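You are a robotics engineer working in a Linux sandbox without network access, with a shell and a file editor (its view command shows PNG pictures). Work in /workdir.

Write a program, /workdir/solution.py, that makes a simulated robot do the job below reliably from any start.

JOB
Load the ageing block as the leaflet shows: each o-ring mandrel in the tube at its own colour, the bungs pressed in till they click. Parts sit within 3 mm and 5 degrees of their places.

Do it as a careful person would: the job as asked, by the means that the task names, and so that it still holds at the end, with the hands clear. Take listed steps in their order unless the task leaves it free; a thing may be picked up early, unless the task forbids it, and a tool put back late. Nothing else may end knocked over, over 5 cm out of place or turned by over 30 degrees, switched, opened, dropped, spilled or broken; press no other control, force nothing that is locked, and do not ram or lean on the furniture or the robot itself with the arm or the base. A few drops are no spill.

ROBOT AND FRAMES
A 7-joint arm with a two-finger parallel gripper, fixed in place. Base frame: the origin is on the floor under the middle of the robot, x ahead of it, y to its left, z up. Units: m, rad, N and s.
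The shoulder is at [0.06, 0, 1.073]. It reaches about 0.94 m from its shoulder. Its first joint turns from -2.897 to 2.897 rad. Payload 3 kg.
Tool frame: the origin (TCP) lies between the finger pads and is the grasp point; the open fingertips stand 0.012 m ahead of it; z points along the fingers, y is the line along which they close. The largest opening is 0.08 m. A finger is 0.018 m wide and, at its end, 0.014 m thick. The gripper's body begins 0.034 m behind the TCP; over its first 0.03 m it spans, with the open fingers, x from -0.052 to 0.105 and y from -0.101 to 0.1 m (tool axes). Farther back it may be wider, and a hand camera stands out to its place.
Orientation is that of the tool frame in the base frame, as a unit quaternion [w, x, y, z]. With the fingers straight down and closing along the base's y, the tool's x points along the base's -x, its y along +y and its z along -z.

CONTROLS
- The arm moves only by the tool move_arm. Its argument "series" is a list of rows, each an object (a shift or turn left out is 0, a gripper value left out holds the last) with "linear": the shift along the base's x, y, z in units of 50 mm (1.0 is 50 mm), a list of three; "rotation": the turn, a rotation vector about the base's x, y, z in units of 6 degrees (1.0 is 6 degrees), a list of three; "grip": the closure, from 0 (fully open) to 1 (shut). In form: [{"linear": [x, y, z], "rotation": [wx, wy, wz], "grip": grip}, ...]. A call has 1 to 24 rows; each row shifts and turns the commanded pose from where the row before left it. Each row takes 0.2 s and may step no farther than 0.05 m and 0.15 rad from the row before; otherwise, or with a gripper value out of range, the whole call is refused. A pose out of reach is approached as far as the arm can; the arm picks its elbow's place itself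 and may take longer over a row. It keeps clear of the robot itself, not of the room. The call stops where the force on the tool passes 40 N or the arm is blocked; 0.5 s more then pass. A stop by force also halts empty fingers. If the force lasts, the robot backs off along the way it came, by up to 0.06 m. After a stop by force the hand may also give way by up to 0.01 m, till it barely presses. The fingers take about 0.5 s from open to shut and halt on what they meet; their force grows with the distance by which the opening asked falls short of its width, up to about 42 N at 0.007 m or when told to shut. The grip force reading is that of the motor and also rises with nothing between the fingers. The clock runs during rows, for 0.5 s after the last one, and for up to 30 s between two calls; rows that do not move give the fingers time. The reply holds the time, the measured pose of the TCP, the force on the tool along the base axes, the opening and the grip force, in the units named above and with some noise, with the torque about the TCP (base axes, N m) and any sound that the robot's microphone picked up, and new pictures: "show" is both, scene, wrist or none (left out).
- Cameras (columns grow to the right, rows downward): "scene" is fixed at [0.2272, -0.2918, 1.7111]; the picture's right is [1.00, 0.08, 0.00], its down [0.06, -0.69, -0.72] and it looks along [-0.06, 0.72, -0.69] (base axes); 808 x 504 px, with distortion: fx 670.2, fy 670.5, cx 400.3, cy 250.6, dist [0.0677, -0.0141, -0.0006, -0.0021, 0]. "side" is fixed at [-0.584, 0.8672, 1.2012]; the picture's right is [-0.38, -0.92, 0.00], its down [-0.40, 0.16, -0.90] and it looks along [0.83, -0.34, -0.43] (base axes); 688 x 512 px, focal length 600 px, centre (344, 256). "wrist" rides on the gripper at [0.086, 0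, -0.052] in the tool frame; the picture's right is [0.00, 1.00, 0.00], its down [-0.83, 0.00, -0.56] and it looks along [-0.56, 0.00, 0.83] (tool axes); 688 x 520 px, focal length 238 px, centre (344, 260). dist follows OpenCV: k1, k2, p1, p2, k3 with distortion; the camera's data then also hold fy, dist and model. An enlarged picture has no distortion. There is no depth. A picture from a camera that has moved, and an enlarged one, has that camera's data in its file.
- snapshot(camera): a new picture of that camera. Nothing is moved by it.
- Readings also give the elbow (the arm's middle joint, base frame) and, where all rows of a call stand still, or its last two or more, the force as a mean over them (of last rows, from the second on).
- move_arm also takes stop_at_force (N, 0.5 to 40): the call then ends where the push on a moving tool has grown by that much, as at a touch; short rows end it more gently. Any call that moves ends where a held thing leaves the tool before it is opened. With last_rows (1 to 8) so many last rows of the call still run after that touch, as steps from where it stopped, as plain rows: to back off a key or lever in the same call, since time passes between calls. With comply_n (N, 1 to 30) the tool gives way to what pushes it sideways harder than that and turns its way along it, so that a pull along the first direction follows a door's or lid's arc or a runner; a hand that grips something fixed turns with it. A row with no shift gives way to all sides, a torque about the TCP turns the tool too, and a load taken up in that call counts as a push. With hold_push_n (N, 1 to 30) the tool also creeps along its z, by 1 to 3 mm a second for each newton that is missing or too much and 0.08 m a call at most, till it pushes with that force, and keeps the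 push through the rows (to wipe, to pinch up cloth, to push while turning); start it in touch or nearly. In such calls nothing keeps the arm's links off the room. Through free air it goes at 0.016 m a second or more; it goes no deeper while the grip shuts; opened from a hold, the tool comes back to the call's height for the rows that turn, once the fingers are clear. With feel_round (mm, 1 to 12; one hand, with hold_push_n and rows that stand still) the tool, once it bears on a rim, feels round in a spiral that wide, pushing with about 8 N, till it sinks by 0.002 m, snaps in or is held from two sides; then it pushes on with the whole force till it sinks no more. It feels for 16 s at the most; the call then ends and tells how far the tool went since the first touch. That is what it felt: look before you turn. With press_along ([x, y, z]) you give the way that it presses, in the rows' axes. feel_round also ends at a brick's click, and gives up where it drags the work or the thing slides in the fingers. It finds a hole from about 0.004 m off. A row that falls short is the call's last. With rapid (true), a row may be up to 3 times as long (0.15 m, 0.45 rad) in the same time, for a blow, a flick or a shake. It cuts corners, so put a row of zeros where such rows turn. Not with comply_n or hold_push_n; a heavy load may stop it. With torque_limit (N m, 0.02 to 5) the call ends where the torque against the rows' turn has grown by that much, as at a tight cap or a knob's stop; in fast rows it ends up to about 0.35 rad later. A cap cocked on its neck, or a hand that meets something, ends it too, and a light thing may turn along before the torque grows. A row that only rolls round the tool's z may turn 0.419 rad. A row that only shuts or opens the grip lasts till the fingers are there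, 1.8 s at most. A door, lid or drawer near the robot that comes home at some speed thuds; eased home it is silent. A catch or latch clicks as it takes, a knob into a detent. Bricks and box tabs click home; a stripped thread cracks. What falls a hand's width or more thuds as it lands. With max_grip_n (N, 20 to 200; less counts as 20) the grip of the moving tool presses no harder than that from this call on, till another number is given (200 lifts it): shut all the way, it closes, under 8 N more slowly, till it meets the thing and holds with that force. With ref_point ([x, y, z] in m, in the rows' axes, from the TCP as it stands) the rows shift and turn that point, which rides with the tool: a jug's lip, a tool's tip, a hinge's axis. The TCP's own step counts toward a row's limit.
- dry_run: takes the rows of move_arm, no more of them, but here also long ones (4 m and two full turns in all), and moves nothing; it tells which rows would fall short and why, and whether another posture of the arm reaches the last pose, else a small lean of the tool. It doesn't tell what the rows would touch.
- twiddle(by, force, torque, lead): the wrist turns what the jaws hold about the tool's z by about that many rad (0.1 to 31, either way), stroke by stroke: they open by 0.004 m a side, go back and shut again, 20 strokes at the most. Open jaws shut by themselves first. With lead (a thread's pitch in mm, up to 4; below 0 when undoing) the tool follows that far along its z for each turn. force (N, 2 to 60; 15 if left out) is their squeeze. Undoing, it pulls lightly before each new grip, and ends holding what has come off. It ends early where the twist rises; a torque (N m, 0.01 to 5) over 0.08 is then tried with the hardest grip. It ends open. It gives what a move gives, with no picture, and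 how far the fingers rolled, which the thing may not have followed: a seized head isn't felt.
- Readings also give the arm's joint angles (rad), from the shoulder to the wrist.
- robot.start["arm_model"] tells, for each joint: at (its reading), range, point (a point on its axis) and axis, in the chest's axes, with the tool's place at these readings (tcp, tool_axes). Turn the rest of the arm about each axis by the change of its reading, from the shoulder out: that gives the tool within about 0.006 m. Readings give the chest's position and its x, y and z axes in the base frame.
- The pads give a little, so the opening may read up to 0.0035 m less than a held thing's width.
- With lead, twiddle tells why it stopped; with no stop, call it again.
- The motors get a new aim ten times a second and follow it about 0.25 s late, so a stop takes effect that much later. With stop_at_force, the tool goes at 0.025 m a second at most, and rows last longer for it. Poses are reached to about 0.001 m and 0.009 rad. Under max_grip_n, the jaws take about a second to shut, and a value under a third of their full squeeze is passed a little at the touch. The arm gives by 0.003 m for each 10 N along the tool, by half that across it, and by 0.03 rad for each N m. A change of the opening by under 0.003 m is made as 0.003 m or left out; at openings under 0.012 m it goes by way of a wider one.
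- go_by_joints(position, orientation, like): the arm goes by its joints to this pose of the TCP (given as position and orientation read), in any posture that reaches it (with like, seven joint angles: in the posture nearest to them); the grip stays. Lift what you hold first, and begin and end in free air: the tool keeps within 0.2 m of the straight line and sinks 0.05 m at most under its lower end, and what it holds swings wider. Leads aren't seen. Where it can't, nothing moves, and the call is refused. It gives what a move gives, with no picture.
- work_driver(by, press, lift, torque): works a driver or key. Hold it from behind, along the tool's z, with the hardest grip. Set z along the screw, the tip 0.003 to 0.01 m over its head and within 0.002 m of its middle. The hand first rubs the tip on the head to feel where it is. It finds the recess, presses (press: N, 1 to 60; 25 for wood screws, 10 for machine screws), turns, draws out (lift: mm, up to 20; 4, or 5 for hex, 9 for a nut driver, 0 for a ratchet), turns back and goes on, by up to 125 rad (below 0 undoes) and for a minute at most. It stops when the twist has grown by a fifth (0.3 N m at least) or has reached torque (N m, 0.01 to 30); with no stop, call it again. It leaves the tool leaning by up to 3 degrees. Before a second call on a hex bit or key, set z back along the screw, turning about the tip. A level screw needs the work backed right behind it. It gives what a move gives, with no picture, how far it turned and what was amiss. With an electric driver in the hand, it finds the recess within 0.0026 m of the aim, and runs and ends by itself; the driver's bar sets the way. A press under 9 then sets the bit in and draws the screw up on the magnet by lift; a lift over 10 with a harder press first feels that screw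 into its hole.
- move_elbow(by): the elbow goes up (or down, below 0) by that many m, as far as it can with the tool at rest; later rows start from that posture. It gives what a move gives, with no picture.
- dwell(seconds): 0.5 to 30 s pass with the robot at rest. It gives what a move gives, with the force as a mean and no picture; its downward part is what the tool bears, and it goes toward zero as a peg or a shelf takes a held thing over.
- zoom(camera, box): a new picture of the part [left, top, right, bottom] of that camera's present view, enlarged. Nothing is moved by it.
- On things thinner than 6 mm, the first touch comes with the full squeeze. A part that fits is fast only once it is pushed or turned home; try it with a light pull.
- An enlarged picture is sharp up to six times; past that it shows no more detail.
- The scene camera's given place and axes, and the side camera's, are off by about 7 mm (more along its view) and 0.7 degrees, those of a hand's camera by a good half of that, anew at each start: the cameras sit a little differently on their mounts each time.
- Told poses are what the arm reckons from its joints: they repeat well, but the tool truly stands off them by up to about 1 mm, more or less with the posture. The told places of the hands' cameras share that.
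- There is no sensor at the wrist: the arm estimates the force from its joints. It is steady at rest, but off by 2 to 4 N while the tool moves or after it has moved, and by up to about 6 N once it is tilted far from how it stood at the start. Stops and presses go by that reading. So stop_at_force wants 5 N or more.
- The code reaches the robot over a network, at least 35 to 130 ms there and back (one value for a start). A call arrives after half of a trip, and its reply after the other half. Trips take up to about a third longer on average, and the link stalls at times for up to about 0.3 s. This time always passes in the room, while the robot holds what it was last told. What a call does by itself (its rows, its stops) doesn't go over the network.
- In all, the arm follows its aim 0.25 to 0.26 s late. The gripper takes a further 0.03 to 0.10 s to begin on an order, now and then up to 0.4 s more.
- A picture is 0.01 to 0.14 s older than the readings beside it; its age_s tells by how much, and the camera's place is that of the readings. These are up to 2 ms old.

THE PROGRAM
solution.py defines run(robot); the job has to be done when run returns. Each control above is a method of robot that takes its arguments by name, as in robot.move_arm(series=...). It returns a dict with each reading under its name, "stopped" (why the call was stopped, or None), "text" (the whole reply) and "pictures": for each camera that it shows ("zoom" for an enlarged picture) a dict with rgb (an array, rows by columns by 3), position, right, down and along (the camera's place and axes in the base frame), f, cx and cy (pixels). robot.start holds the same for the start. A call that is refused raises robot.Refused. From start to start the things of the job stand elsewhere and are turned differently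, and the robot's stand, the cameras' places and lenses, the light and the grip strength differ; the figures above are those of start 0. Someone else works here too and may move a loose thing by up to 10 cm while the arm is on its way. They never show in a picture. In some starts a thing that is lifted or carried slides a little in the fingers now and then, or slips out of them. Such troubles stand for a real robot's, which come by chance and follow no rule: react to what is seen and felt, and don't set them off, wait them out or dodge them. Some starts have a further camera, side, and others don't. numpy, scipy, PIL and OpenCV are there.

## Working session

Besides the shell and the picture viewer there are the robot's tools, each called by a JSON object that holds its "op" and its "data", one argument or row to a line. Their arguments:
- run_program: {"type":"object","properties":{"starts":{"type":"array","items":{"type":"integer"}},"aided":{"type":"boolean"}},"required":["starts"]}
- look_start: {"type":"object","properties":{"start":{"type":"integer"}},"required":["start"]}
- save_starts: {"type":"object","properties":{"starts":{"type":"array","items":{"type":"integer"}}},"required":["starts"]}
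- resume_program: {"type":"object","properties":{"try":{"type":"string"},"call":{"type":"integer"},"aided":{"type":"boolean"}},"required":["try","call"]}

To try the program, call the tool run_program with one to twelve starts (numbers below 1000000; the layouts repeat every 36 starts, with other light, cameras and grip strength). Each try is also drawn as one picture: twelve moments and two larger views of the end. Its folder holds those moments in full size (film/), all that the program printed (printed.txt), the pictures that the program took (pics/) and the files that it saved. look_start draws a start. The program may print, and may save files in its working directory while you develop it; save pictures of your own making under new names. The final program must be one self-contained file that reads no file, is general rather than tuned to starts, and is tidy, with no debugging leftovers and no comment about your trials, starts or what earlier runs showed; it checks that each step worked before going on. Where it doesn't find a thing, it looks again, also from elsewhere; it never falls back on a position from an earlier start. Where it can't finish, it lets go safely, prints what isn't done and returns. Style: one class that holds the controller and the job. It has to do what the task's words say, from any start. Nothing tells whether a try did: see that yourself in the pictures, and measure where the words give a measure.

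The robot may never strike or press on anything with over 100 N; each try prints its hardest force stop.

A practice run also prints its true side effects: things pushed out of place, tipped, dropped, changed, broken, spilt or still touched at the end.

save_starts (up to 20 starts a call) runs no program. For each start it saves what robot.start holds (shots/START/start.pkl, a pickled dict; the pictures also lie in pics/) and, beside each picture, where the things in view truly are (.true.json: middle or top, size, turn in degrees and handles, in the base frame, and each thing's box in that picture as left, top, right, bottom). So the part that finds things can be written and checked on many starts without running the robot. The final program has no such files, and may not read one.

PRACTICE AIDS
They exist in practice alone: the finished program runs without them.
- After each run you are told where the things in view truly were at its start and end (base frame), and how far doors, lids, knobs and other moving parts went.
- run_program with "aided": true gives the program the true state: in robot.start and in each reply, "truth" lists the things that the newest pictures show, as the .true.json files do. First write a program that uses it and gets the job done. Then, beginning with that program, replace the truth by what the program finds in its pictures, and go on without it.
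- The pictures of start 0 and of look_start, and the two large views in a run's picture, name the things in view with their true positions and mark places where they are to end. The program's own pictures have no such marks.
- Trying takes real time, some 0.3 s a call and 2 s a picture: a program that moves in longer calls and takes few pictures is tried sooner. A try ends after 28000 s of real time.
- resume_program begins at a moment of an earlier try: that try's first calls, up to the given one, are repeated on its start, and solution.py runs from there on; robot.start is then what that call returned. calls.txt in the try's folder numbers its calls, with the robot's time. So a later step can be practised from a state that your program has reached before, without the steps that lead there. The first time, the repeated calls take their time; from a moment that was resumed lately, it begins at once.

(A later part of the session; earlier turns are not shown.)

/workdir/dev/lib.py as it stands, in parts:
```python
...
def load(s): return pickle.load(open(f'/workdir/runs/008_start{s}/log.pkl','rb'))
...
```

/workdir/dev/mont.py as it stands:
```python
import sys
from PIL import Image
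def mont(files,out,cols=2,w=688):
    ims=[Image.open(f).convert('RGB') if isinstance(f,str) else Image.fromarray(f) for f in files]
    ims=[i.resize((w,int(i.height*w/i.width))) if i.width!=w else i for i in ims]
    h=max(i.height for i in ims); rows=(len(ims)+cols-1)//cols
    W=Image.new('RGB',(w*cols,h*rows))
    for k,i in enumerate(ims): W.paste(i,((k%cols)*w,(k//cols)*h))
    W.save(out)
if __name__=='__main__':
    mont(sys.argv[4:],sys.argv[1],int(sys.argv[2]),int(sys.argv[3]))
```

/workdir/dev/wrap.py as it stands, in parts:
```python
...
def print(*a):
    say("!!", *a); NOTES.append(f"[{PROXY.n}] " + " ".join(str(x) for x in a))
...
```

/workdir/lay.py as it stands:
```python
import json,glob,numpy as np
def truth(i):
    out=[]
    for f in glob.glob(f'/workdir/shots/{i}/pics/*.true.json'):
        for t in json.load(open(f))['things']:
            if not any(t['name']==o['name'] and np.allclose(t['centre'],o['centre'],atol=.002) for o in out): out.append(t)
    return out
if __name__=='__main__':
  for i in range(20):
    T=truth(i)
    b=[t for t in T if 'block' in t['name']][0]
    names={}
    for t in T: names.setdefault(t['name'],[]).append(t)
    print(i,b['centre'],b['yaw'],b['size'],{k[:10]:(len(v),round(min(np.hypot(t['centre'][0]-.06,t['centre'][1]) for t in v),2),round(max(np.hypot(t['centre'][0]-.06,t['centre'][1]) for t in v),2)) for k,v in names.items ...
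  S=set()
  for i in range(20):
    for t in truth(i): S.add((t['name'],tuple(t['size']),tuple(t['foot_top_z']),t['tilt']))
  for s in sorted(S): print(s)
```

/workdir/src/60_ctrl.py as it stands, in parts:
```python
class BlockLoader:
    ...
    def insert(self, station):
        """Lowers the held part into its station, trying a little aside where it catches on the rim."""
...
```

```bash
cd /workdir && cat src/10_head.py src/15_parts.py; cat dev/wrap.py; cat dev/ed.py; cat dev/mkresume.py
```

```text
"""Loads the tube ageing block: tubes, mandrels by colour, bungs, vent pipes.

Everything is located with the hand camera, which is first calibrated on the block.
Parts are found by their colours and measured by fitting their outlines to edges.
Grasps and paths are chosen against a model of the hand and of what stands on the bench.
A pose is a 4 x 4 matrix; a part's frame has its origin in the foot and z along its axis.
"""
import functools
import itertools
from types import SimpleNamespace as Record

import cv2
import numpy as np
from scipy.optimize import least_squares
from scipy.spatial.transform import Rotation

MM = 0.001
DEG = np.pi / 180
UP = np.array([0.0, 0.0, 1.0])

# The robot.
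SHOULDER = np.array([0.06, 0.0, 1.073])
CAMERA_MOUNT = np.array([0.086, 0.0, -0.052])
FULL_OPENING = 80 * MM
FINGERTIP, FINGER_WIDTH = 12 * MM, 18 * MM
WRIST_BEHIND, WRIST_ASIDE = 0.207, 0.088
WRIST_NEAREST, WRIST_REACH = 0.213, 0.705
WRIST_RANGE = (-100 * DEG, 190 * DEG)
ROW_SHIFT, ROW_TURN = 35 * MM, 0.12
GRASP_GAP, TIGHT_GAP, RELEASE_GAP = 16 * MM, 5 * MM, 8 * MM
LEANS = np.array([0, 12, -12, 24, -24, 32, -32, 39, -39, 45, -45, 50, -50]) * DEG

# The mast on the robot's stand, the hand's way round its back, and a pose with the elbow up to go on from.
MAST = np.array([-0.16, 0.155, 0.0])
ROUND_THE_MAST = ([-0.36, 0.33, 1.25], [-0.36, 0.05, 1.35], [-0.2, -0.08, 1.4], [0.06, -0.08, 1.4])
IN_FRONT = {"position": [0.51, 0.0, 1.19], "orientation": [0, 0, 1, 0], "like": [0, -0.35, 0, 2.1, 0, 1.35, 0]}

# The bench's height only guides the first look; the views from above clear the leaflet by this height.
USUAL_BENCH_HEIGHT = 0.73
OVERHEAD = 0.31

# The block; its frame lies in the middle of its top, with x along the stations.
STATIONS = ("red", "black", "blue", "green")
BLOCK_SIZE = np.array([240, 75, 55]) * MM
STATION_X = (np.arange(4) - 1.5) * 57.2 * MM
HOLE_Y, HOLE_RADIUS = 9 * MM, 16.8 * MM
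PATCH_Y, PATCH_SIZE = -23.5 * MM, np.array([38, 19]) * MM

# The leaflet's face: width, length up the slope, lean from the vertical.
LEAFLET_WIDTH, LEAFLET_LENGTH, LEAFLET_LEAN = 0.425, 0.303, 30 * DEG

# Which way each material's logarithmic RGB differs from a neutral grey.
TINTS = {
    "red": (0.8, -0.35, -0.45),
    "green": (-0.45, 0.8, -0.35),
    "blue": (-0.7, 0.0, 0.7),
    "black": (-0.4, -0.4, -0.4),
    "rubber": (0.6, 0.2, -0.8),
    "glass": (-0.8, 0.55, 0.25),
    "band": (0.5, 0.0, -0.5),
    "plain": (0.0, 0.0, 0.0),
}

# Colours as they differ from the bench's: brightness, red over green, yellow over blue; and their spread.
SHADE_AXES = np.array([[1 / 3, 1 / 3, 1 / 3], [1, -1, 0], [0.5, 0.5, -1]], np.float32)
SHADES = {
    "bench": ((-0.05, 0.0, 0.0), (0.2, 0.035, 0.045)),
    "card": ((-0.2, 0.075, 0.135), (0.5, 0.04, 0.055)),
    "slate": ((-0.6, 0.02, 0.04), (0.3, 0.04, 0.045)),
    "glass": ((-0.55, -0.16, 0.02), (0.4, 0.07, 0.08)),
    "rubber": ((-0.25, 0.18, 0.44), (0.35, 0.08, 0.14)),
    "red": ((-0.8, 0.65, 0.52), (0.7, 0.25, 0.22)),
    "green": ((-0.9, -0.35, 0.2), (0.6, 0.17, 0.11)),
    "blue": ((-0.8, -0.22, -0.43), (0.6, 0.14, 0.2)),
    "black": ((-1.6, 0.05, 0.06), (0.55, 0.1, 0.1)),
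}

# The square holders of tubes and pipes, each with four holes; `floor` is the height of a part's foot in a hole.
HOLDERS = {
    "tube": Record(width=110 * MM, pitch=62 * MM, floor=4 * MM),
    "pipe": Record(width=70 * MM, pitch=46 * MM, floor=5 * MM),
}
HOLDER_HEIGHT = 22 * MM

# The grid on which views of the bench are compared, and that of the places where a lost part is looked for.
CELL, SEARCH_PITCH = 3 * MM, 0.17

# The sideways nudges to try in setting a part in, along the tool's x and y.
NUDGES = np.array([(0, 0), (0, 0), (2, 0), (-2, 0), (0, 2), (0, -2), (4, 0), (-4, 0)]) * MM

# The tilt from which a part is too far from upright to go in.
ASKEW = 8 * DEG

# How far a bung is twisted, and how high over its seat; then each push's forces, and how far it goes on after them.
TWIST, TWIST_HEIGHT = 85 * DEG, 6 * MM
PUSHES = (((16, 25), 0.0), ((16, 25, 30), 0.0), ((16, 25, 30), 2 * MM), ((16, 25, 30), 3.5 * MM))

# The share of its width that a bung keeps where it gives in the grip.
BUNG_SQUASH = 0.81


def o_ring(height):
    """Profile corners of one ring on a mandrel, and of the stem above it."""
    corners = [(9 + 2.4 * np.sin(angle), height - 2.4 * np.cos(angle), "own") for angle in np.arange(-1, 8) * 30 * DEG]
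    return [(6.8, height - 1, "own"), *corners, (6.8, height + 1, "plain")]


# The parts are turned shapes, listed in the leaflet's order. A profile runs from the foot to the top:
# radius and height in mm, and the material from there on ("own" is a mandrel's colour).
# hold, width: how far from the foot the fingers take it, and how wide it is there.
# entry, seat: over the block's top, the rim that the foot passes and where the foot ends up.
# body, core: heights at which its shade shows, and within what radius.
# falls: the tilts in degrees at which it may lie. rights: those from which it stands up when let go.
# askew: the tilt up to which it may get stuck in its opening.
KINDS = {
    "tube": Record(
        profile=[(0, 0, "glass"), (14, 0, "glass"), (15, 1.5, "glass"), (15, 73, "band"), (15, 79, "glass"),
                 (15, 85, "glass"), (0, 85, "glass")],
        length=85 * MM, radius=15 * MM, hold=76 * MM, width=30 * MM, entry=0.0, seat=-40 * MM,
        shade="glass", body=np.array([12, 30, 48, 66]) * MM, core=12 * MM,
        falls=(90, 180), rights=(0,), askew=30),
    "mandrel": Record(
        profile=[(0, 0, "plain"), (11, 0, "plain"), (12, 1, "plain"), (12, 4.5, "plain"), (6.8, 4.5, "plain"),
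                 *o_ring(14.5), *o_ring(26.5), *o_ring(38.5), (6.8, 48, "own"), (6.95, 48.2, "own"),
                 (6.95, 63, "own"), (6.05, 64, "own"), (0, 64, "own")],
        length=64 * MM, radius=12 * MM, hold=62 * MM, width=14 * MM, entry=45 * MM, seat=-36 * MM,
        shade=None, body=np.array([27, 39, 52, 62]) * MM, core=6 * MM,
        falls=(91, 180), rights=(0,), askew=0),
    "bung": Record(
        profile=[(0, 0, "rubber"), (11, 0, "rubber"), (12.7, 6, "rubber"), (12.7, 12.5, "rubber"),
                 (16.5, 12.5, "rubber"), (16.5, 23, "rubber"), (15.6, 24, "rubber"), (5.65, 24, "rubber"),
                 (4.4, 20, "rubber"), (4.4, 5, "rubber"), (0, 5, "rubber")],
        length=24 * MM, radius=16.5 * MM, hold=22 * MM, width=33 * MM, entry=45 * MM, seat=33 * MM,
        shade="rubber", body=np.array([22]) * MM, core=15 * MM,
        falls=(90, 70, 180), rights=(0, 10, 20), askew=55),
    "pipe": Record(
        profile=[(0, 0, "plain"), (3.2, 0, "plain"), (4, 1.2, "plain"), (4, 17, "plain"), (7, 17, "plain"),
                 (7, 28, "plain"), (4, 28, "plain"), (4, 62, "plain"), (2.9, 62, "black"), (2.9, 50, "black"),
                 (0, 50, "black")],
        length=62 * MM, radius=7 * MM, hold=52 * MM, width=8 * MM, entry=57 * MM, seat=40 * MM,
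        shade="slate", body=np.array([23, 40, 55]) * MM, core=4 * MM,
        falls=(93, 82), rights=(), askew=36),
}

# The least edge support for a part seen from afar, in a search, from close by and in its seat;
# and by how much another pose in the fingers has to fit better to count as a slide.
SURE = {
    "tube": Record(afar=0.3, found=0.27, close=0.28, seated=0.3, slid=0.1),
    "mandrel": Record(afar=0.5, found=0.4, close=0.45, seated=0.27, slid=0.06),
    "bung": Record(afar=0.66, found=0.52, close=0.55, seated=0.5, slid=0.15),
    "pipe": Record(afar=0.36, found=0.42, close=0.5, seated=0.45, slid=0.1),
}


import pickle, time, traceback
np.set_printoptions(precision=1, suppress=True, linewidth=200)
LOG = []
LINES = []
MUTE = []
DROP = {}
LIMIT = [9]
def say(*a):
    LINES.append(" ".join(str(x) for x in a))

class Proxy:
    def __init__(s, robot):
        s._r = robot; s.start = robot.start; s.Refused = robot.Refused; s.n = 0; s.texts = []; s.truth = robot.start.get("truth"); s.t = 0; s.fmax = 0
    def __getattr__(s, name):
        f = getattr(s._r, name)
        def g(**k):
            r = f(**k); s.n += 1
            if r.get("truth"): s.truth = r["truth"]
            s.t = r.get("t", s.t); s.fmax = max(s.fmax, r.get("force", [0, 0, 0])[2])
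            s.texts.append(f"#{s.n} {name} { {a: (len(b) if a == 'series' else b) for a, b in k.items()} } " + " | ".join(f"{a}={r[a]}" for a in r if a not in ("text", "pictures", "truth", "chest position", "chest axes", "elbow", "moment", "orientation") and r[a] is not None and not a.startswith("joints allow")))
            if name == "dry_run": s.texts.append(r["text"])
            if r.get("heard"): say("   heard", r["heard"], "call", s.n)
            if r.get("stopped") and "as much as was asked" not in r["stopped"]: say("   STOP", s.n, r["stopped"][:150])
            return r
        return g

def _wrapfit(name):
    f = globals()[name]
    def g(view, *a, **k):
        import copy
        a0 = copy.deepcopy(a)
        pose, sup = f(view, *a, **k)
        if MUTE: return pose, sup
        LOG.append((name, view.call, view.tool, view.opening, view.mount, None, a0, k, pose, sup))
        if name == "fit_held":
            G = np.linalg.inv(view.tool) @ pose; L = [0, 0, KINDS[a[0].kind].length]
            say(f"   held#{view.call} {sup:.2f} dfoot", (G - a[1])[:3, 3] * 1e3, "dtop", (apply(G, L) - apply(a[1], L)) * 1e3)
        elif name == "fit_resting":
            L = [0, 0, KINDS[a[0].kind].length]
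            say(f"   {a[0].kind}#{view.call} {sup:.2f} dfoot", (pose - a0[0].pose)[:3, 3] * 1e3, "dtop", (apply(pose, L) - apply(a0[0].pose, L)) * 1e3)
        else:
            say(f"   block#{view.call} {sup:.2f} d", (pose - a0[0])[:3, 3] * 1e3)
        return pose, sup
    globals()[name] = g
for _n in ("fit_held", "fit_resting", "fit_block"): _wrapfit(_n)

_askew = spot_askew
def spot_askew(views, kind, entry):
    t = time.time(); p = _askew(views, kind, entry)
    LOG.append(("askew", [v.call for v in views], kind, None, entry))
    say("   askew", kind, round(p.score, 2), "foot-entry", (p.pose[:3, 3] - entry) * 1e3, "tilt", round(tilt_of(p.pose) / DEG), "middle", middle_of(p) * 1e3, "s", round(time.time() - t, 1))
    return p

class Probe(BlockLoader):
    def tag(s, v):
        v.call = s.robot.n; v.mount = s.mount; LOG.append(("view", v.call, v.tool, v.opening)); return v
    def look(s): return s.tag(super().look())
    def zoom(s, *a): return s.tag(super().zoom(*a))
    def read_bench(s, views):
        LOG.append(("read_bench", [v.call for v in views], pickle.loads(pickle.dumps({k: v for k, v in vars(s).items() if k != "robot"})), s.robot.truth))
        super().read_bench(views)
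        say("bench", list(s.holders), " ".join(f"{(p.colour or p.kind)[:3]}{'' if p.pose[2,2]>.9 else '~'}:{p.score:.2f}" for p in s.parts if p.station is None), "call", s.robot.n)
        for p in [p for p in s.leads if (p.kind, p.colour) in s.missing() and s.is_free(middle_of(p))][:4]: say("   lead", p.kind, round(p.score, 2), middle_of(p) * 1e3, "tilt", round(tilt_of(p.pose) / DEG), "yaw", round(yaw_of(p.pose) / DEG))
    def choose_grasp(s, kind, station):
        t = time.time(); part, hold, op = super().choose_grasp(kind, station); tool = part.pose @ hold
        say(f"{kind} {station} tilt {round(tilt_of(part.pose) / DEG)} call {s.robot.n} t {s.robot.t}: at", (part.pose[:3, 3] * 1e3).round(), "turn", round(wrist_turn(tool) / DEG), "lean", round(np.arcsin(-tool[2, 0]) / DEG), "hold", (hold[:3, 3] * 1e3).round(), "open", round(op * 1e3), "plan s", round(time.time() - t, 1))
        return part, hold, op
    def load(s, attempt, kind, station):
        LOG.append(("state", s.robot.n, pickle.loads(pickle.dumps({k: v for k, v in vars(s).items() if k != "robot"})), kind, station, attempt))
        s.now = (kind, station)
        super().load(attempt, kind, station)
    def persist(s, tries, *a):
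        return super().persist(min(tries, LIMIT[0]), *a)
    def approach(s, station):
        s.dropping = DROP.pop(s.now, None)
        return super().approach(station)
    def glide(s, poses, opening=None, from_row=0):
        if getattr(s, "dropping", None) is not None and s.held:
            k, s.dropping = min(s.dropping, len(poses) - 1), None
            w = KINDS[s.held.kind].width; kind = s.held.kind; s.held = None
            s.follow(poses[:k + 1], w + 8 * MM, k - 1)
            s.lost_at = s.tool[:3, 3]; say("DROPPED at", s.lost_at * 1e3)
            raise RuntimeError(f"the {kind} was dropped for the test")
        super().glide(poses, opening, from_row)
    def note(s, reply):
        if getattr(s, "robot", None) is not None and s.robot.texts and s.robot.texts[-1].split()[1] == "move_elbow": say("   elbow", np.round(s.joints, 2), "->", np.round(reply["joint angles"], 2))
        s.force = np.array(reply["force"])
        return super().note(reply)
    def inspect(s, point):
        n = s.robot.n; t = time.time(); st = pickle.loads(pickle.dumps({k: v for k, v in vars(s).items() if k != "robot"}))
        say("inspect", point * 1e3, "missing", s.missing()); MUTE.append(1)
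        try: r = super().inspect(point)
        finally: MUTE.pop()
        LOG.append(("inspect", [l[1] for l in LOG if l[0] == "view" and l[1] > n], st, point, s.robot.truth))
        say("   ->", r, "calls", n, s.robot.n, "s", round(time.time() - t))
        return r
    def adopt(s, candidates):
        n = len(s.parts); super().adopt(candidates)
        if MUTE:
            for p in s.parts[n:]: say("   found", p.kind, p.colour, round(p.score, 2), middle_of(p) * 1e3, "tilt", round(tilt_of(p.pose) / DEG), "yaw", round(yaw_of(p.pose) / DEG))
    def insert(s, station):
        r = super().insert(station)
        kind = s.held.kind
        say("   in: turn", round(wrist_turn(s.tool) / DEG), "foot-seat", ((s.tool @ s.grip)[:3, 3] - s.seat(kind, station)) * 1e3, "w", s.opening)
        return r
    def put_down(s):
        say("put down call", s.robot.n); super().put_down(); p = s.parts[-1]; say("   rest", p.pose[:3, 3] * 1e3, "tilt", round(tilt_of(p.pose) / DEG))
    def check_upright(s):
        g = s.grip; n = len(LOG)
        try: super().check_upright()
        finally: say("   upright?", " ".join(f"{l[-1]:.2f}/{tilt_of(l[-2]) / DEG:.0f}" for l in LOG[n:] if l[0] == "fit_held"))
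    def is_seated(s, view, kind, station):
        r = super().is_seated(view, kind, station)
        if not r: say("   not seated", kind, station)
        return r
    def push(s, *a):
        say("   pushed: from", round(((s.tool @ s.grip)[2, 3] - s.seat("bung", 0)[2]) * 1e3, 1), s.force.round())
        super().push(*a)
        say("   pushed", max(a[0]), "foot z", round(((s.tool @ s.grip)[2, 3] - s.seat("bung", 0)[2]) * 1e3, 1), "turn", round(wrist_turn(s.tool) / DEG), "snapped", s.snapped, "Fmax", s.robot.fmax); s.robot.fmax = 0

def print(*a):
    say("!!", *a); NOTES.append(f"[{PROXY.n}] " + " ".join(str(x) for x in a))
NOTES = []
STATE = None
EXPERIMENT = lambda job: job.do_job()

def run(robot):
    global PROXY
    import builtins
    PROXY = Proxy(robot); t = time.time()
    if STATE:
        import base64, zlib
        PROXY.start = {**robot.move_arm(series=[{}]), "pictures": robot.snapshot(camera="wrist")["pictures"]}
    job = Probe(PROXY)
    if STATE:
        vars(job).update({k: v for k, v in pickle.loads(zlib.decompress(base64.b64decode(STATE))).items() if k not in ("tool", "opening", "force")})
        for p in job.parts: vars(p).setdefault("home", p.station is not None)
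        vars(job).setdefault("beyond_reach", [])
        Probe.get_bearings = lambda s, attempt: None
    try:
        EXPERIMENT(job)
    except Exception:
        NOTES.append(traceback.format_exc()[-900:])
    open("detail.txt", "w").write("\n".join(LINES + NOTES)); open("texts.txt", "w").write("\n".join(PROXY.texts))
    pickle.dump(LOG, open("log.pkl", "wb"))
    builtins.print("\n".join(NOTES[-12:])); builtins.print("loaded", len(job.loaded()), "clicked", len(job.clicked), "calls", PROXY.n, "real", round(time.time() - t))
def sub(p,a,b):
    p='/workdir/'+p; s=open(p).read(); assert s.count(a)==1,(p,a,s.count(a)); open(p,'w').write(s.replace(a,b))
def between(p,a,b,new):
    p='/workdir/'+p; s=open(p).read(); assert s.count(a)==1,(p,a,s.count(a)); i=s.index(a); j=s.index(b,i) if b else len(s); open(p,'w').write(s[:i]+new+s[j:])
C='src/60_ctrl.py'
# mkresume.py RUN INDEX [experiment.py]: solution.py that goes on from the INDEXth load of RUN
import sys,pickle,base64,zlib,subprocess
run,index=sys.argv[1],int(sys.argv[2])
st=[l for l in pickle.load(open(f'/workdir/runs/{run}/log.pkl','rb')) if l[0]=='state'][index]
subprocess.run(['/workdir/mk.sh'])
with open('/workdir/solution.py','a') as f:
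    f.write(f"\nSTATE = {base64.b64encode(zlib.compress(pickle.dumps(st[2])))!r}\n")
    if len(sys.argv)>3: f.write(open(sys.argv[3]).read())
print('resume at call',st[1])
```

```bash
cd /workdir && ls runs | tail -12; for s in 252 254; do d=$(ls -d runs/075*$s*); echo $d; ls $d; cat $d/printed.txt; ls $d/pics | wc -l; done; head -5 $d/calls.txt
```

```text
074_start243
074_start244
075_start245
075_start246
075_start247
075_start248
075_start249
075_start250
075_start251
075_start252
075_start253
075_start254
runs/075_start252
calls.txt
film
film.png
pics
printed.txt
solution.py
Setback: the bung tipped in the tube's mouth.
Setback: the green station isn't where it was.
Setback: the green station isn't where it was.
Setback: the green station isn't where it was.
Setback: the green station isn't where it was.
Setback: the green station isn't where it was.
Setback: the green station isn't where it was.
Not done: the green station, from its bung on.
482
runs/075_start254
calls.txt
film
film.png
pics
printed.txt
solution.py
Setback: the mandrel slipped out of the fingers.
Setback: the pipe isn't where it was.
Setback: no pipe is to be seen.
Setback: no pipe is to be seen.
Setback: no pipe can be reached.
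Setback: the pipe isn't where it was.
Setback: no pipe is to be seen.
Setback: no pipe is to be seen.
Setback: no pipe is to be seen.
Not done: the green station, from its pipe on.
1054
1 5.3 s move_arm
2 5.4 s snapshot
3 10.2 s move_arm
4 10.2 s snapshot
5 13.4 s move_arm
```

```bash
cd /workdir && cat dev/lib.py
```

```text
import glob,sys,pickle
sys.path.insert(0,'/workdir'); sys.path.insert(0,'/workdir/dev')
for _f in sorted(glob.glob('/workdir/src/*.py')): exec(compile(open(_f).read(),_f,'exec'))
from mont import mont
from lay import truth
np.set_printoptions(precision=3,suppress=True,linewidth=160)
def lview(l,mount=np.zeros(6),opening=.08):
    return hand_view(l[3],make_pose(l[1],l[2]),opening,mount)
def rgb_of(view): return np.clip(np.exp(view.log)-12+.5,0,255).astype(np.uint8)
def draw(img,view,pts,col=(255,0,255),r=1):
    for u in project(view,np.asarray(pts).reshape(-1,3)):
        if np.abs(u).max()<5000: cv2.circle(img,(int(round(u[0]*16)),int(round(u[1]*16))),int(r*16),col,-1,cv2.LINE_AA,4)
    return img
SETS=[37,2,3,4,5,6,7,11,12,13]
def load(s): return pickle.load(open(f'/workdir/runs/008_start{s}/log.pkl','rb'))
def kind_of(t): return {'ageing tube':'tube','o-ring mandrel':'mandrel','vent pipe':'pipe','bored bung':'bung'}.get(t['name'])
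def truth_parts(T):
    out=[];k=0
    for t in T:
        if not kind_of(t): continue
        p=make_part(kind_of(t),make_pose([*t['centre'][:2],t['foot_top_z'][0]]))
        if p.kind=='mandrel': p.colour=STATIONS[k]; k+=1
        out.append(p)
    return out
def overlay(view,part,pose,**k):
    img=rgb_of(view); e=visible_edges(view,part,pose,**k); P=apply(pose,e.points); t=e.tint.any(1)
    draw(img,view,P[t],(255,0,255),1.3); draw(img,view,P[~t],(255,255,0),1.3); return img
import json,os,re
def picfile(run,call):
    d=f'/workdir/runs/{run}'
    calls=[int(l.split()[0][1:]) for l in open(d+'/texts.txt') if re.match(r'#\d+ (snapshot|zoom)',l)]
    files=[f for f in sorted(glob.glob(d+'/pics/*.png'),key=lambda f:int(os.path.basename(f).split('_')[0])) if not os.path.basename(f).startswith('000')]
    return files[len(files)-len(calls):][calls.index(call)]
def runlog(run): return pickle.load(open(f'/workdir/runs/{run}/log.pkl','rb'))
def runview(run,call,log=None):
    log=log or runlog(run); f=picfile(run,call)
    v=[l for l in log if l[0]=='view' and l[1]==call][0]
    mounts=[l[4] for l in log if l[0].startswith('fit_') and l[4].any()]
    pic=json.load(open(f[:-3]+'json')); pic['rgb']=cv2.imread(f)[:,:,::-1]
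    view=hand_view(pic,v[2],v[3],mounts[-1] if mounts else np.zeros(6)); view.call=call
    return view
def mkjob(state):
    job=BlockLoader.__new__(BlockLoader); vars(job).update(pickle.loads(pickle.dumps(state))); vars(job).setdefault('beyond_reach',[]); vars(job).setdefault('elbow',np.zeros(3)); job.can_reach=lambda poses: True; job.holders={{"rack":"tube","stand":"pipe"}.get(k,k):v for k,v in job.holders.items()}
    return job
def falls(run):
    C=pickle.load(open(f'/workdir/runs/{run}/falls.pkl','rb'))
    for c in C:
        c['run']=run
        c['views']=[Record(**{k:v for k,v in d.items() if k!='png'},slopes={},log=np.log(cv2.imdecode(np.frombuffer(d['png'],np.uint8),1).astype(np.float32)+12)) for d in c['views']]
    return C
```

```bash
cd /workdir && ls runs/075_start254/film; ls runs/075_start254/pics | sort -n | awk 'NR%25==1' | tr '\n' ' '; echo; cat dev/mont.py; sed -n '300,330p' runs/075_start254/calls.txt | tr '\n' ';'
```

```text
00_0s.png
01_59s.png
02_141s.png
03_227s.png
04_449s.png
05_751s.png
06_1111s.png
07_1380s.png
08_1919s.png
09_2366s.png
10_3107s.png
11_3459s.png
000_scene.json 026_zoom.png 073_wrist.json 111_zoom.png 163_wrist.json 202_zoom.png 237_wrist.json 270_zoom.png 323_wrist.json 375_zoom.png 428_wrist.json 454_wrist.png 482_zoom.json 509_zoom.png 537_zoom.json 566_zoom.png 600_zoom.json 626_zoom.png 655_zoom.json 680_zoom.png 707_zoom.json 731_wrist.png 759_zoom.json 784_zoom.png 816_zoom.json 840_wrist.png 868_zoom.json 895_zoom.png 925_zoom.json 951_zoom.png 981_zoom.json 1008_zoom.png 1036_zoom.json 1062_zoom.png 1088_wrist.json 1113_zoom.png 1141_zoom.json 1166_zoom.png 1193_wrist.json 1217_zoom.png 1245_zoom.json 1270_zoom.png 1297_zoom.json 
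import sys
from PIL import Image
def mont(files,out,cols=2,w=688):
    ims=[Image.open(f).convert('RGB') if isinstance(f,str) else Image.fromarray(f) for f in files]
    ims=[i.resize((w,int(i.height*w/i.width))) if i.width!=w else i for i in ims]
    h=max(i.height for i in ims); rows=(len(ims)+cols-1)//cols
    W=Image.new('RGB',(w*cols,h*rows))
    for k,i in enumerate(ims): W.paste(i,((k%cols)*w,(k//cols)*h))
    W.save(out)
if __name__=='__main__':
    mont(sys.argv[4:],sys.argv[1],int(sys.argv[2]),int(sys.argv[3]))
300 443.3 s zoom;301 443.9 s dry_run;302 449.3 s move_arm;303 451.5 s move_arm;304 451.5 s snapshot;305 451.6 s zoom;306 453.3 s move_arm;307 454.9 s move_arm;308 456.0 s move_arm;309 457.2 s move_arm;310 457.3 s zoom;311 458.9 s move_arm;312 459.1 s dry_run;313 464.1 s move_arm;314 464.1 s snapshot;315 464.3 s zoom;316 467.2 s move_arm;317 467.3 s zoom;318 469.1 s move_arm;319 470.4 s move_arm;320 472.0 s move_arm;321 472.1 s dry_run;322 472.1 s dry_run;323 475.9 s move_arm;324 477.7 s move_arm;325 479.5 s move_arm;326 481.3 s move_arm;327 482.4 s move_arm;328 483.4 s move_arm;329 485.2 s move_arm;330 485.2 s zoom;
```

View /workdir/runs/075_start254/film.png

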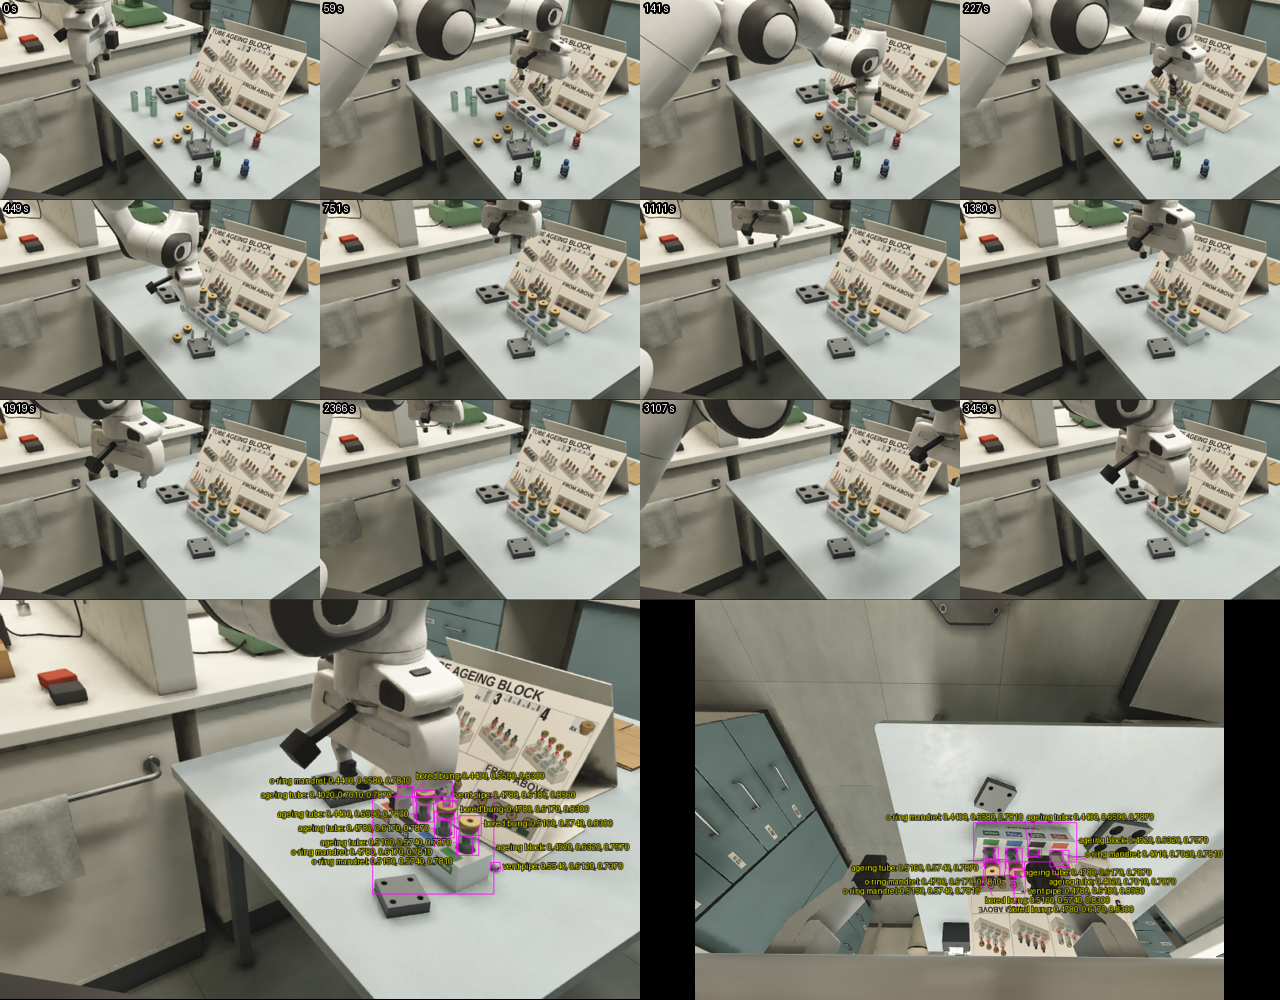

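```bash
cd /workdir && awk '$2>560 && $2<800' runs/075_start254/calls.txt | tr '\n' ';' | cut -c1-6000; echo; python3 - <<'P'
import glob,os,json
fs=sorted(glob.glob('/workdir/runs/075_start254/pics/*.png'),key=lambda f:int(os.path.basename(f).split('_')[0]))
print(len(fs)); print(json.load(open(fs[150][:-3]+'json')))
P
```

```text
387 561.4 s move_arm;388 561.4 s snapshot;389 561.5 s zoom;390 565.4 s move_arm;391 566.5 s move_elbow;392 566.5 s snapshot;393 566.7 s zoom;394 572.1 s move_arm;395 572.9 s move_arm;396 573.0 s snapshot;397 573.1 s zoom;398 586.1 s move_arm;399 586.9 s move_arm;400 586.9 s snapshot;401 590.1 s move_arm;402 590.2 s snapshot;403 593.4 s move_arm;404 594.3 s move_elbow;405 594.3 s snapshot;406 597.9 s move_arm;407 598.0 s snapshot;408 601.6 s move_arm;409 601.7 s snapshot;410 605.3 s move_arm;411 605.4 s snapshot;412 614.4 s move_arm;413 614.5 s zoom;414 617.5 s move_arm;415 617.5 s zoom;416 620.5 s move_arm;417 620.6 s zoom;418 623.6 s move_arm;419 623.6 s zoom;420 658.2 s move_arm;421 658.3 s zoom;422 661.3 s move_arm;423 661.4 s zoom;424 664.4 s move_arm;425 664.5 s zoom;426 667.4 s move_arm;427 667.5 s zoom;428 680.6 s move_arm;429 680.6 s zoom;430 683.7 s move_arm;431 683.7 s zoom;432 686.5 s move_arm;433 686.6 s zoom;434 689.4 s move_arm;435 690.5 s move_elbow;436 690.6 s zoom;437 703.3 s move_arm;438 703.4 s zoom;439 706.4 s move_arm;440 706.5 s zoom;441 709.3 s move_arm;442 709.4 s zoom;443 712.1 s move_arm;444 713.0 s move_elbow;445 713.1 s zoom;446 728.0 s move_arm;447 728.1 s zoom;448 731.1 s move_arm;449 731.1 s zoom;450 734.1 s move_arm;451 734.2 s zoom;452 737.2 s move_arm;453 737.3 s zoom;454 751.0 s move_arm;455 751.1 s zoom;456 754.1 s move_arm;457 754.1 s zoom;458 757.4 s move_arm;459 757.4 s zoom;460 760.4 s move_arm;461 760.5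 s zoom;462 793.5 s move_arm;463 793.5 s zoom;464 796.5 s move_arm;465 796.6 s zoom;466 799.6 s move_arm;467 799.6 s zoom;

527
{'position': [0.3619, 0.0723, 1.0911], 'right': [-0.2256, 0.9742, 0.0001], 'down': [0.8049, 0.1864, 0.5633], 'along': [0.5488, 0.1272, -0.8263], 'f': 772.3, 'cx': -7.0, 'cy': 513.5, 'age_s': 0.07}
```

```bash
cd /workdir && awk '$2>440 && $2<565' runs/075_start254/calls.txt | awk '{printf "%s %s %s; ",$1,$2,substr($4,1,6)}'; echo; ls runs/075_start254/pics/*.png | xargs -n1 basename | sort -n | awk -F_ '$1>250 && $1<420' | tr '\n' ' '
```

```text
297 440.5 move_a; 298 441.5 move_a; 299 443.3 move_a; 300 443.3 zoom; 301 443.9 dry_ru; 302 449.3 move_a; 303 451.5 move_a; 304 451.5 snapsh; 305 451.6 zoom; 306 453.3 move_a; 307 454.9 move_a; 308 456.0 move_a; 309 457.2 move_a; 310 457.3 zoom; 311 458.9 move_a; 312 459.1 dry_ru; 313 464.1 move_a; 314 464.1 snapsh; 315 464.3 zoom; 316 467.2 move_a; 317 467.3 zoom; 318 469.1 move_a; 319 470.4 move_a; 320 472.0 move_a; 321 472.1 dry_ru; 322 472.1 dry_ru; 323 475.9 move_a; 324 477.7 move_a; 325 479.5 move_a; 326 481.3 move_a; 327 482.4 move_a; 328 483.4 move_a; 329 485.2 move_a; 330 485.2 zoom; 331 486.0 dry_ru; 332 491.2 move_a; 333 491.3 snapsh; 334 491.4 zoom; 335 493.1 move_a; 336 494.2 move_a; 337 495.8 move_a; 338 497.0 move_a; 339 498.1 move_a; 340 498.2 zoom; 341 499.8 move_a; 342 499.9 dry_ru; 343 503.7 move_a; 344 503.8 snapsh; 345 503.9 zoom; 346 506.1 move_a; 347 506.1 zoom; 348 507.9 move_a; 349 509.5 move_a; 350 509.6 dry_ru; 351 509.7 dry_ru; 352 513.4 move_a; 353 515.2 move_a; 354 517.0 move_a; 355 518.8 move_a; 356 519.9 move_a; 357 521.2 move_a; 358 523.0 move_a; 359 523.1 zoom; 360 523.9 dry_ru; 361 529.0 move_a; 362 529.1 snapsh; 363 529.2 zoom; 364 530.9 move_a; 365 532.8 move_a; 366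 534.0 move_a; 367 535.2 move_a; 368 536.4 move_a; 369 536.4 zoom; 370 537.5 move_a; 371 537.6 dry_ru; 372 541.8 move_a; 373 541.9 snapsh; 374 542.0 zoom; 375 544.3 move_a; 376 544.4 zoom; 377 546.3 move_a; 378 547.4 move_a; 379 550.0 move_a; 380 551.0 move_a; 381 553.0 move_a; 382 553.0 zoom; 383 553.4 dry_ru; 384 557.4 move_a; 385 557.4 snapsh; 386 557.5 zoom; 387 561.4 move_a; 388 561.4 snapsh; 389 561.5 zoom; 
251_zoom.png 253_zoom.png 258_wrist.png 259_zoom.png 263_zoom.png 269_wrist.png 270_zoom.png 273_zoom.png 278_zoom.png 281_wrist.png 282_zoom.png 287_zoom.png 292_wrist.png 293_zoom.png 295_zoom.png 308_zoom.png 312_wrist.png 313_zoom.png 317_zoom.png 323_wrist.png 324_zoom.png 326_zoom.png 339_zoom.png 344_wrist.png 345_zoom.png 350_zoom.png 354_wrist.png 355_zoom.png 357_zoom.png 371_zoom.png 374_wrist.png 375_zoom.png 381_zoom.png 386_wrist.png 387_zoom.png 389_zoom.png 401_zoom.png 404_wrist.png 405_zoom.png 412_zoom.png 416_wrist.png 417_zoom.png 419_zoom.png 
```

```bash
cd /workdir && cat > dev/fpics.py <<'P'
# fpics.py RUN FIRST LAST out.png [cols] [w]: montage of the pictures of a final-build run between two calls
import sys,glob,os,cv2,numpy as np
sys.path.insert(0,'/workdir/dev')
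from mont import mont
def pics(run):
    d=f'/workdir/runs/{run}'
    calls=[int(l.split()[0]) for l in open(d+'/calls.txt') if l.split()[-1] in('snapshot','zoom')]
    files=[f for f in sorted(glob.glob(d+'/pics/*.png'),key=lambda f:int(os.path.basename(f).split('_')[0])) if not os.path.basename(f).startswith('000')]
    assert len(files)==len(calls),(len(files),len(calls))
    return dict(zip(calls,files))
if __name__=='__main__':
    run,a,b,out=sys.argv[1],int(sys.argv[2]),int(sys.argv[3]),sys.argv[4]
    cols=int(sys.argv[5]) if len(sys.argv)>5 else 4; w=int(sys.argv[6]) if len(sys.argv)>6 else 340
    ims=[]
    for c,f in pics(run).items():
        if a<=c<=b:
            im=cv2.imread(f)[:,:,::-1]; im=cv2.resize(im,(w,int(im.shape[0]*w/im.shape[1])),interpolation=cv2.INTER_AREA).copy()
            cv2.putText(im,str(c),(4,18),0,.6,(255,0,0),2); ims.append(im)
    mont(ims,out,cols,w)
P
python3 dev/fpics.py 075_start254 358 400 /tmp/a.png 4 340
```

```text
(no output)
```

View /tmp/a.png

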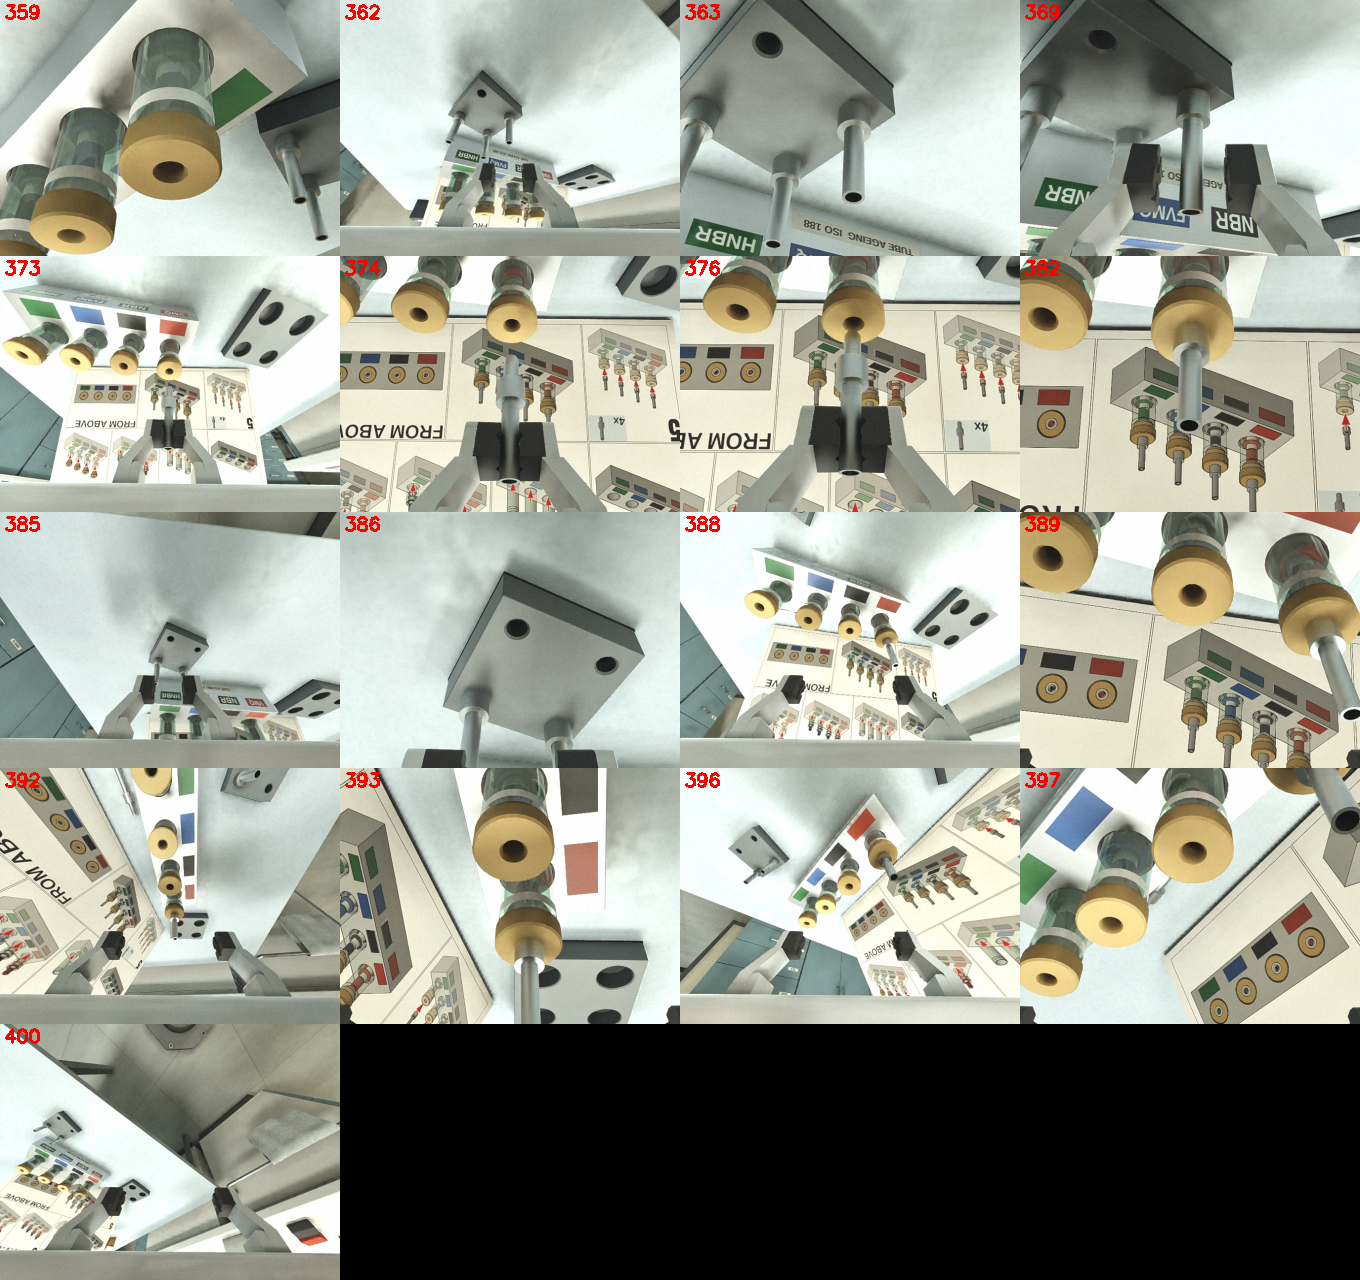

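```bash
cd /workdir && python3 - <<'P'
import sys; sys.path.insert(0,'dev')
from fpics import *
P=pics('075_start254'); ims=[]
sel=[c for c,f in P.items() if 'wrist' in f and 100<c<360]
print(sel)
for c in sel[:30]:
    im=cv2.imread(P[c])[:,:,::-1]; im=cv2.resize(im,(300,227),interpolation=cv2.INTER_AREA).copy(); cv2.putText(im,str(c),(4,18),0,.6,(255,0,0),2); ims.append(im)
mont(ims,'/tmp/a.png',5,300)
P
```

```text
[112, 124, 137, 147, 158, 169, 180, 190, 193, 197, 201, 203, 205, 207, 209, 211, 223, 234, 245, 255, 274, 284, 304, 314, 333, 344]
```

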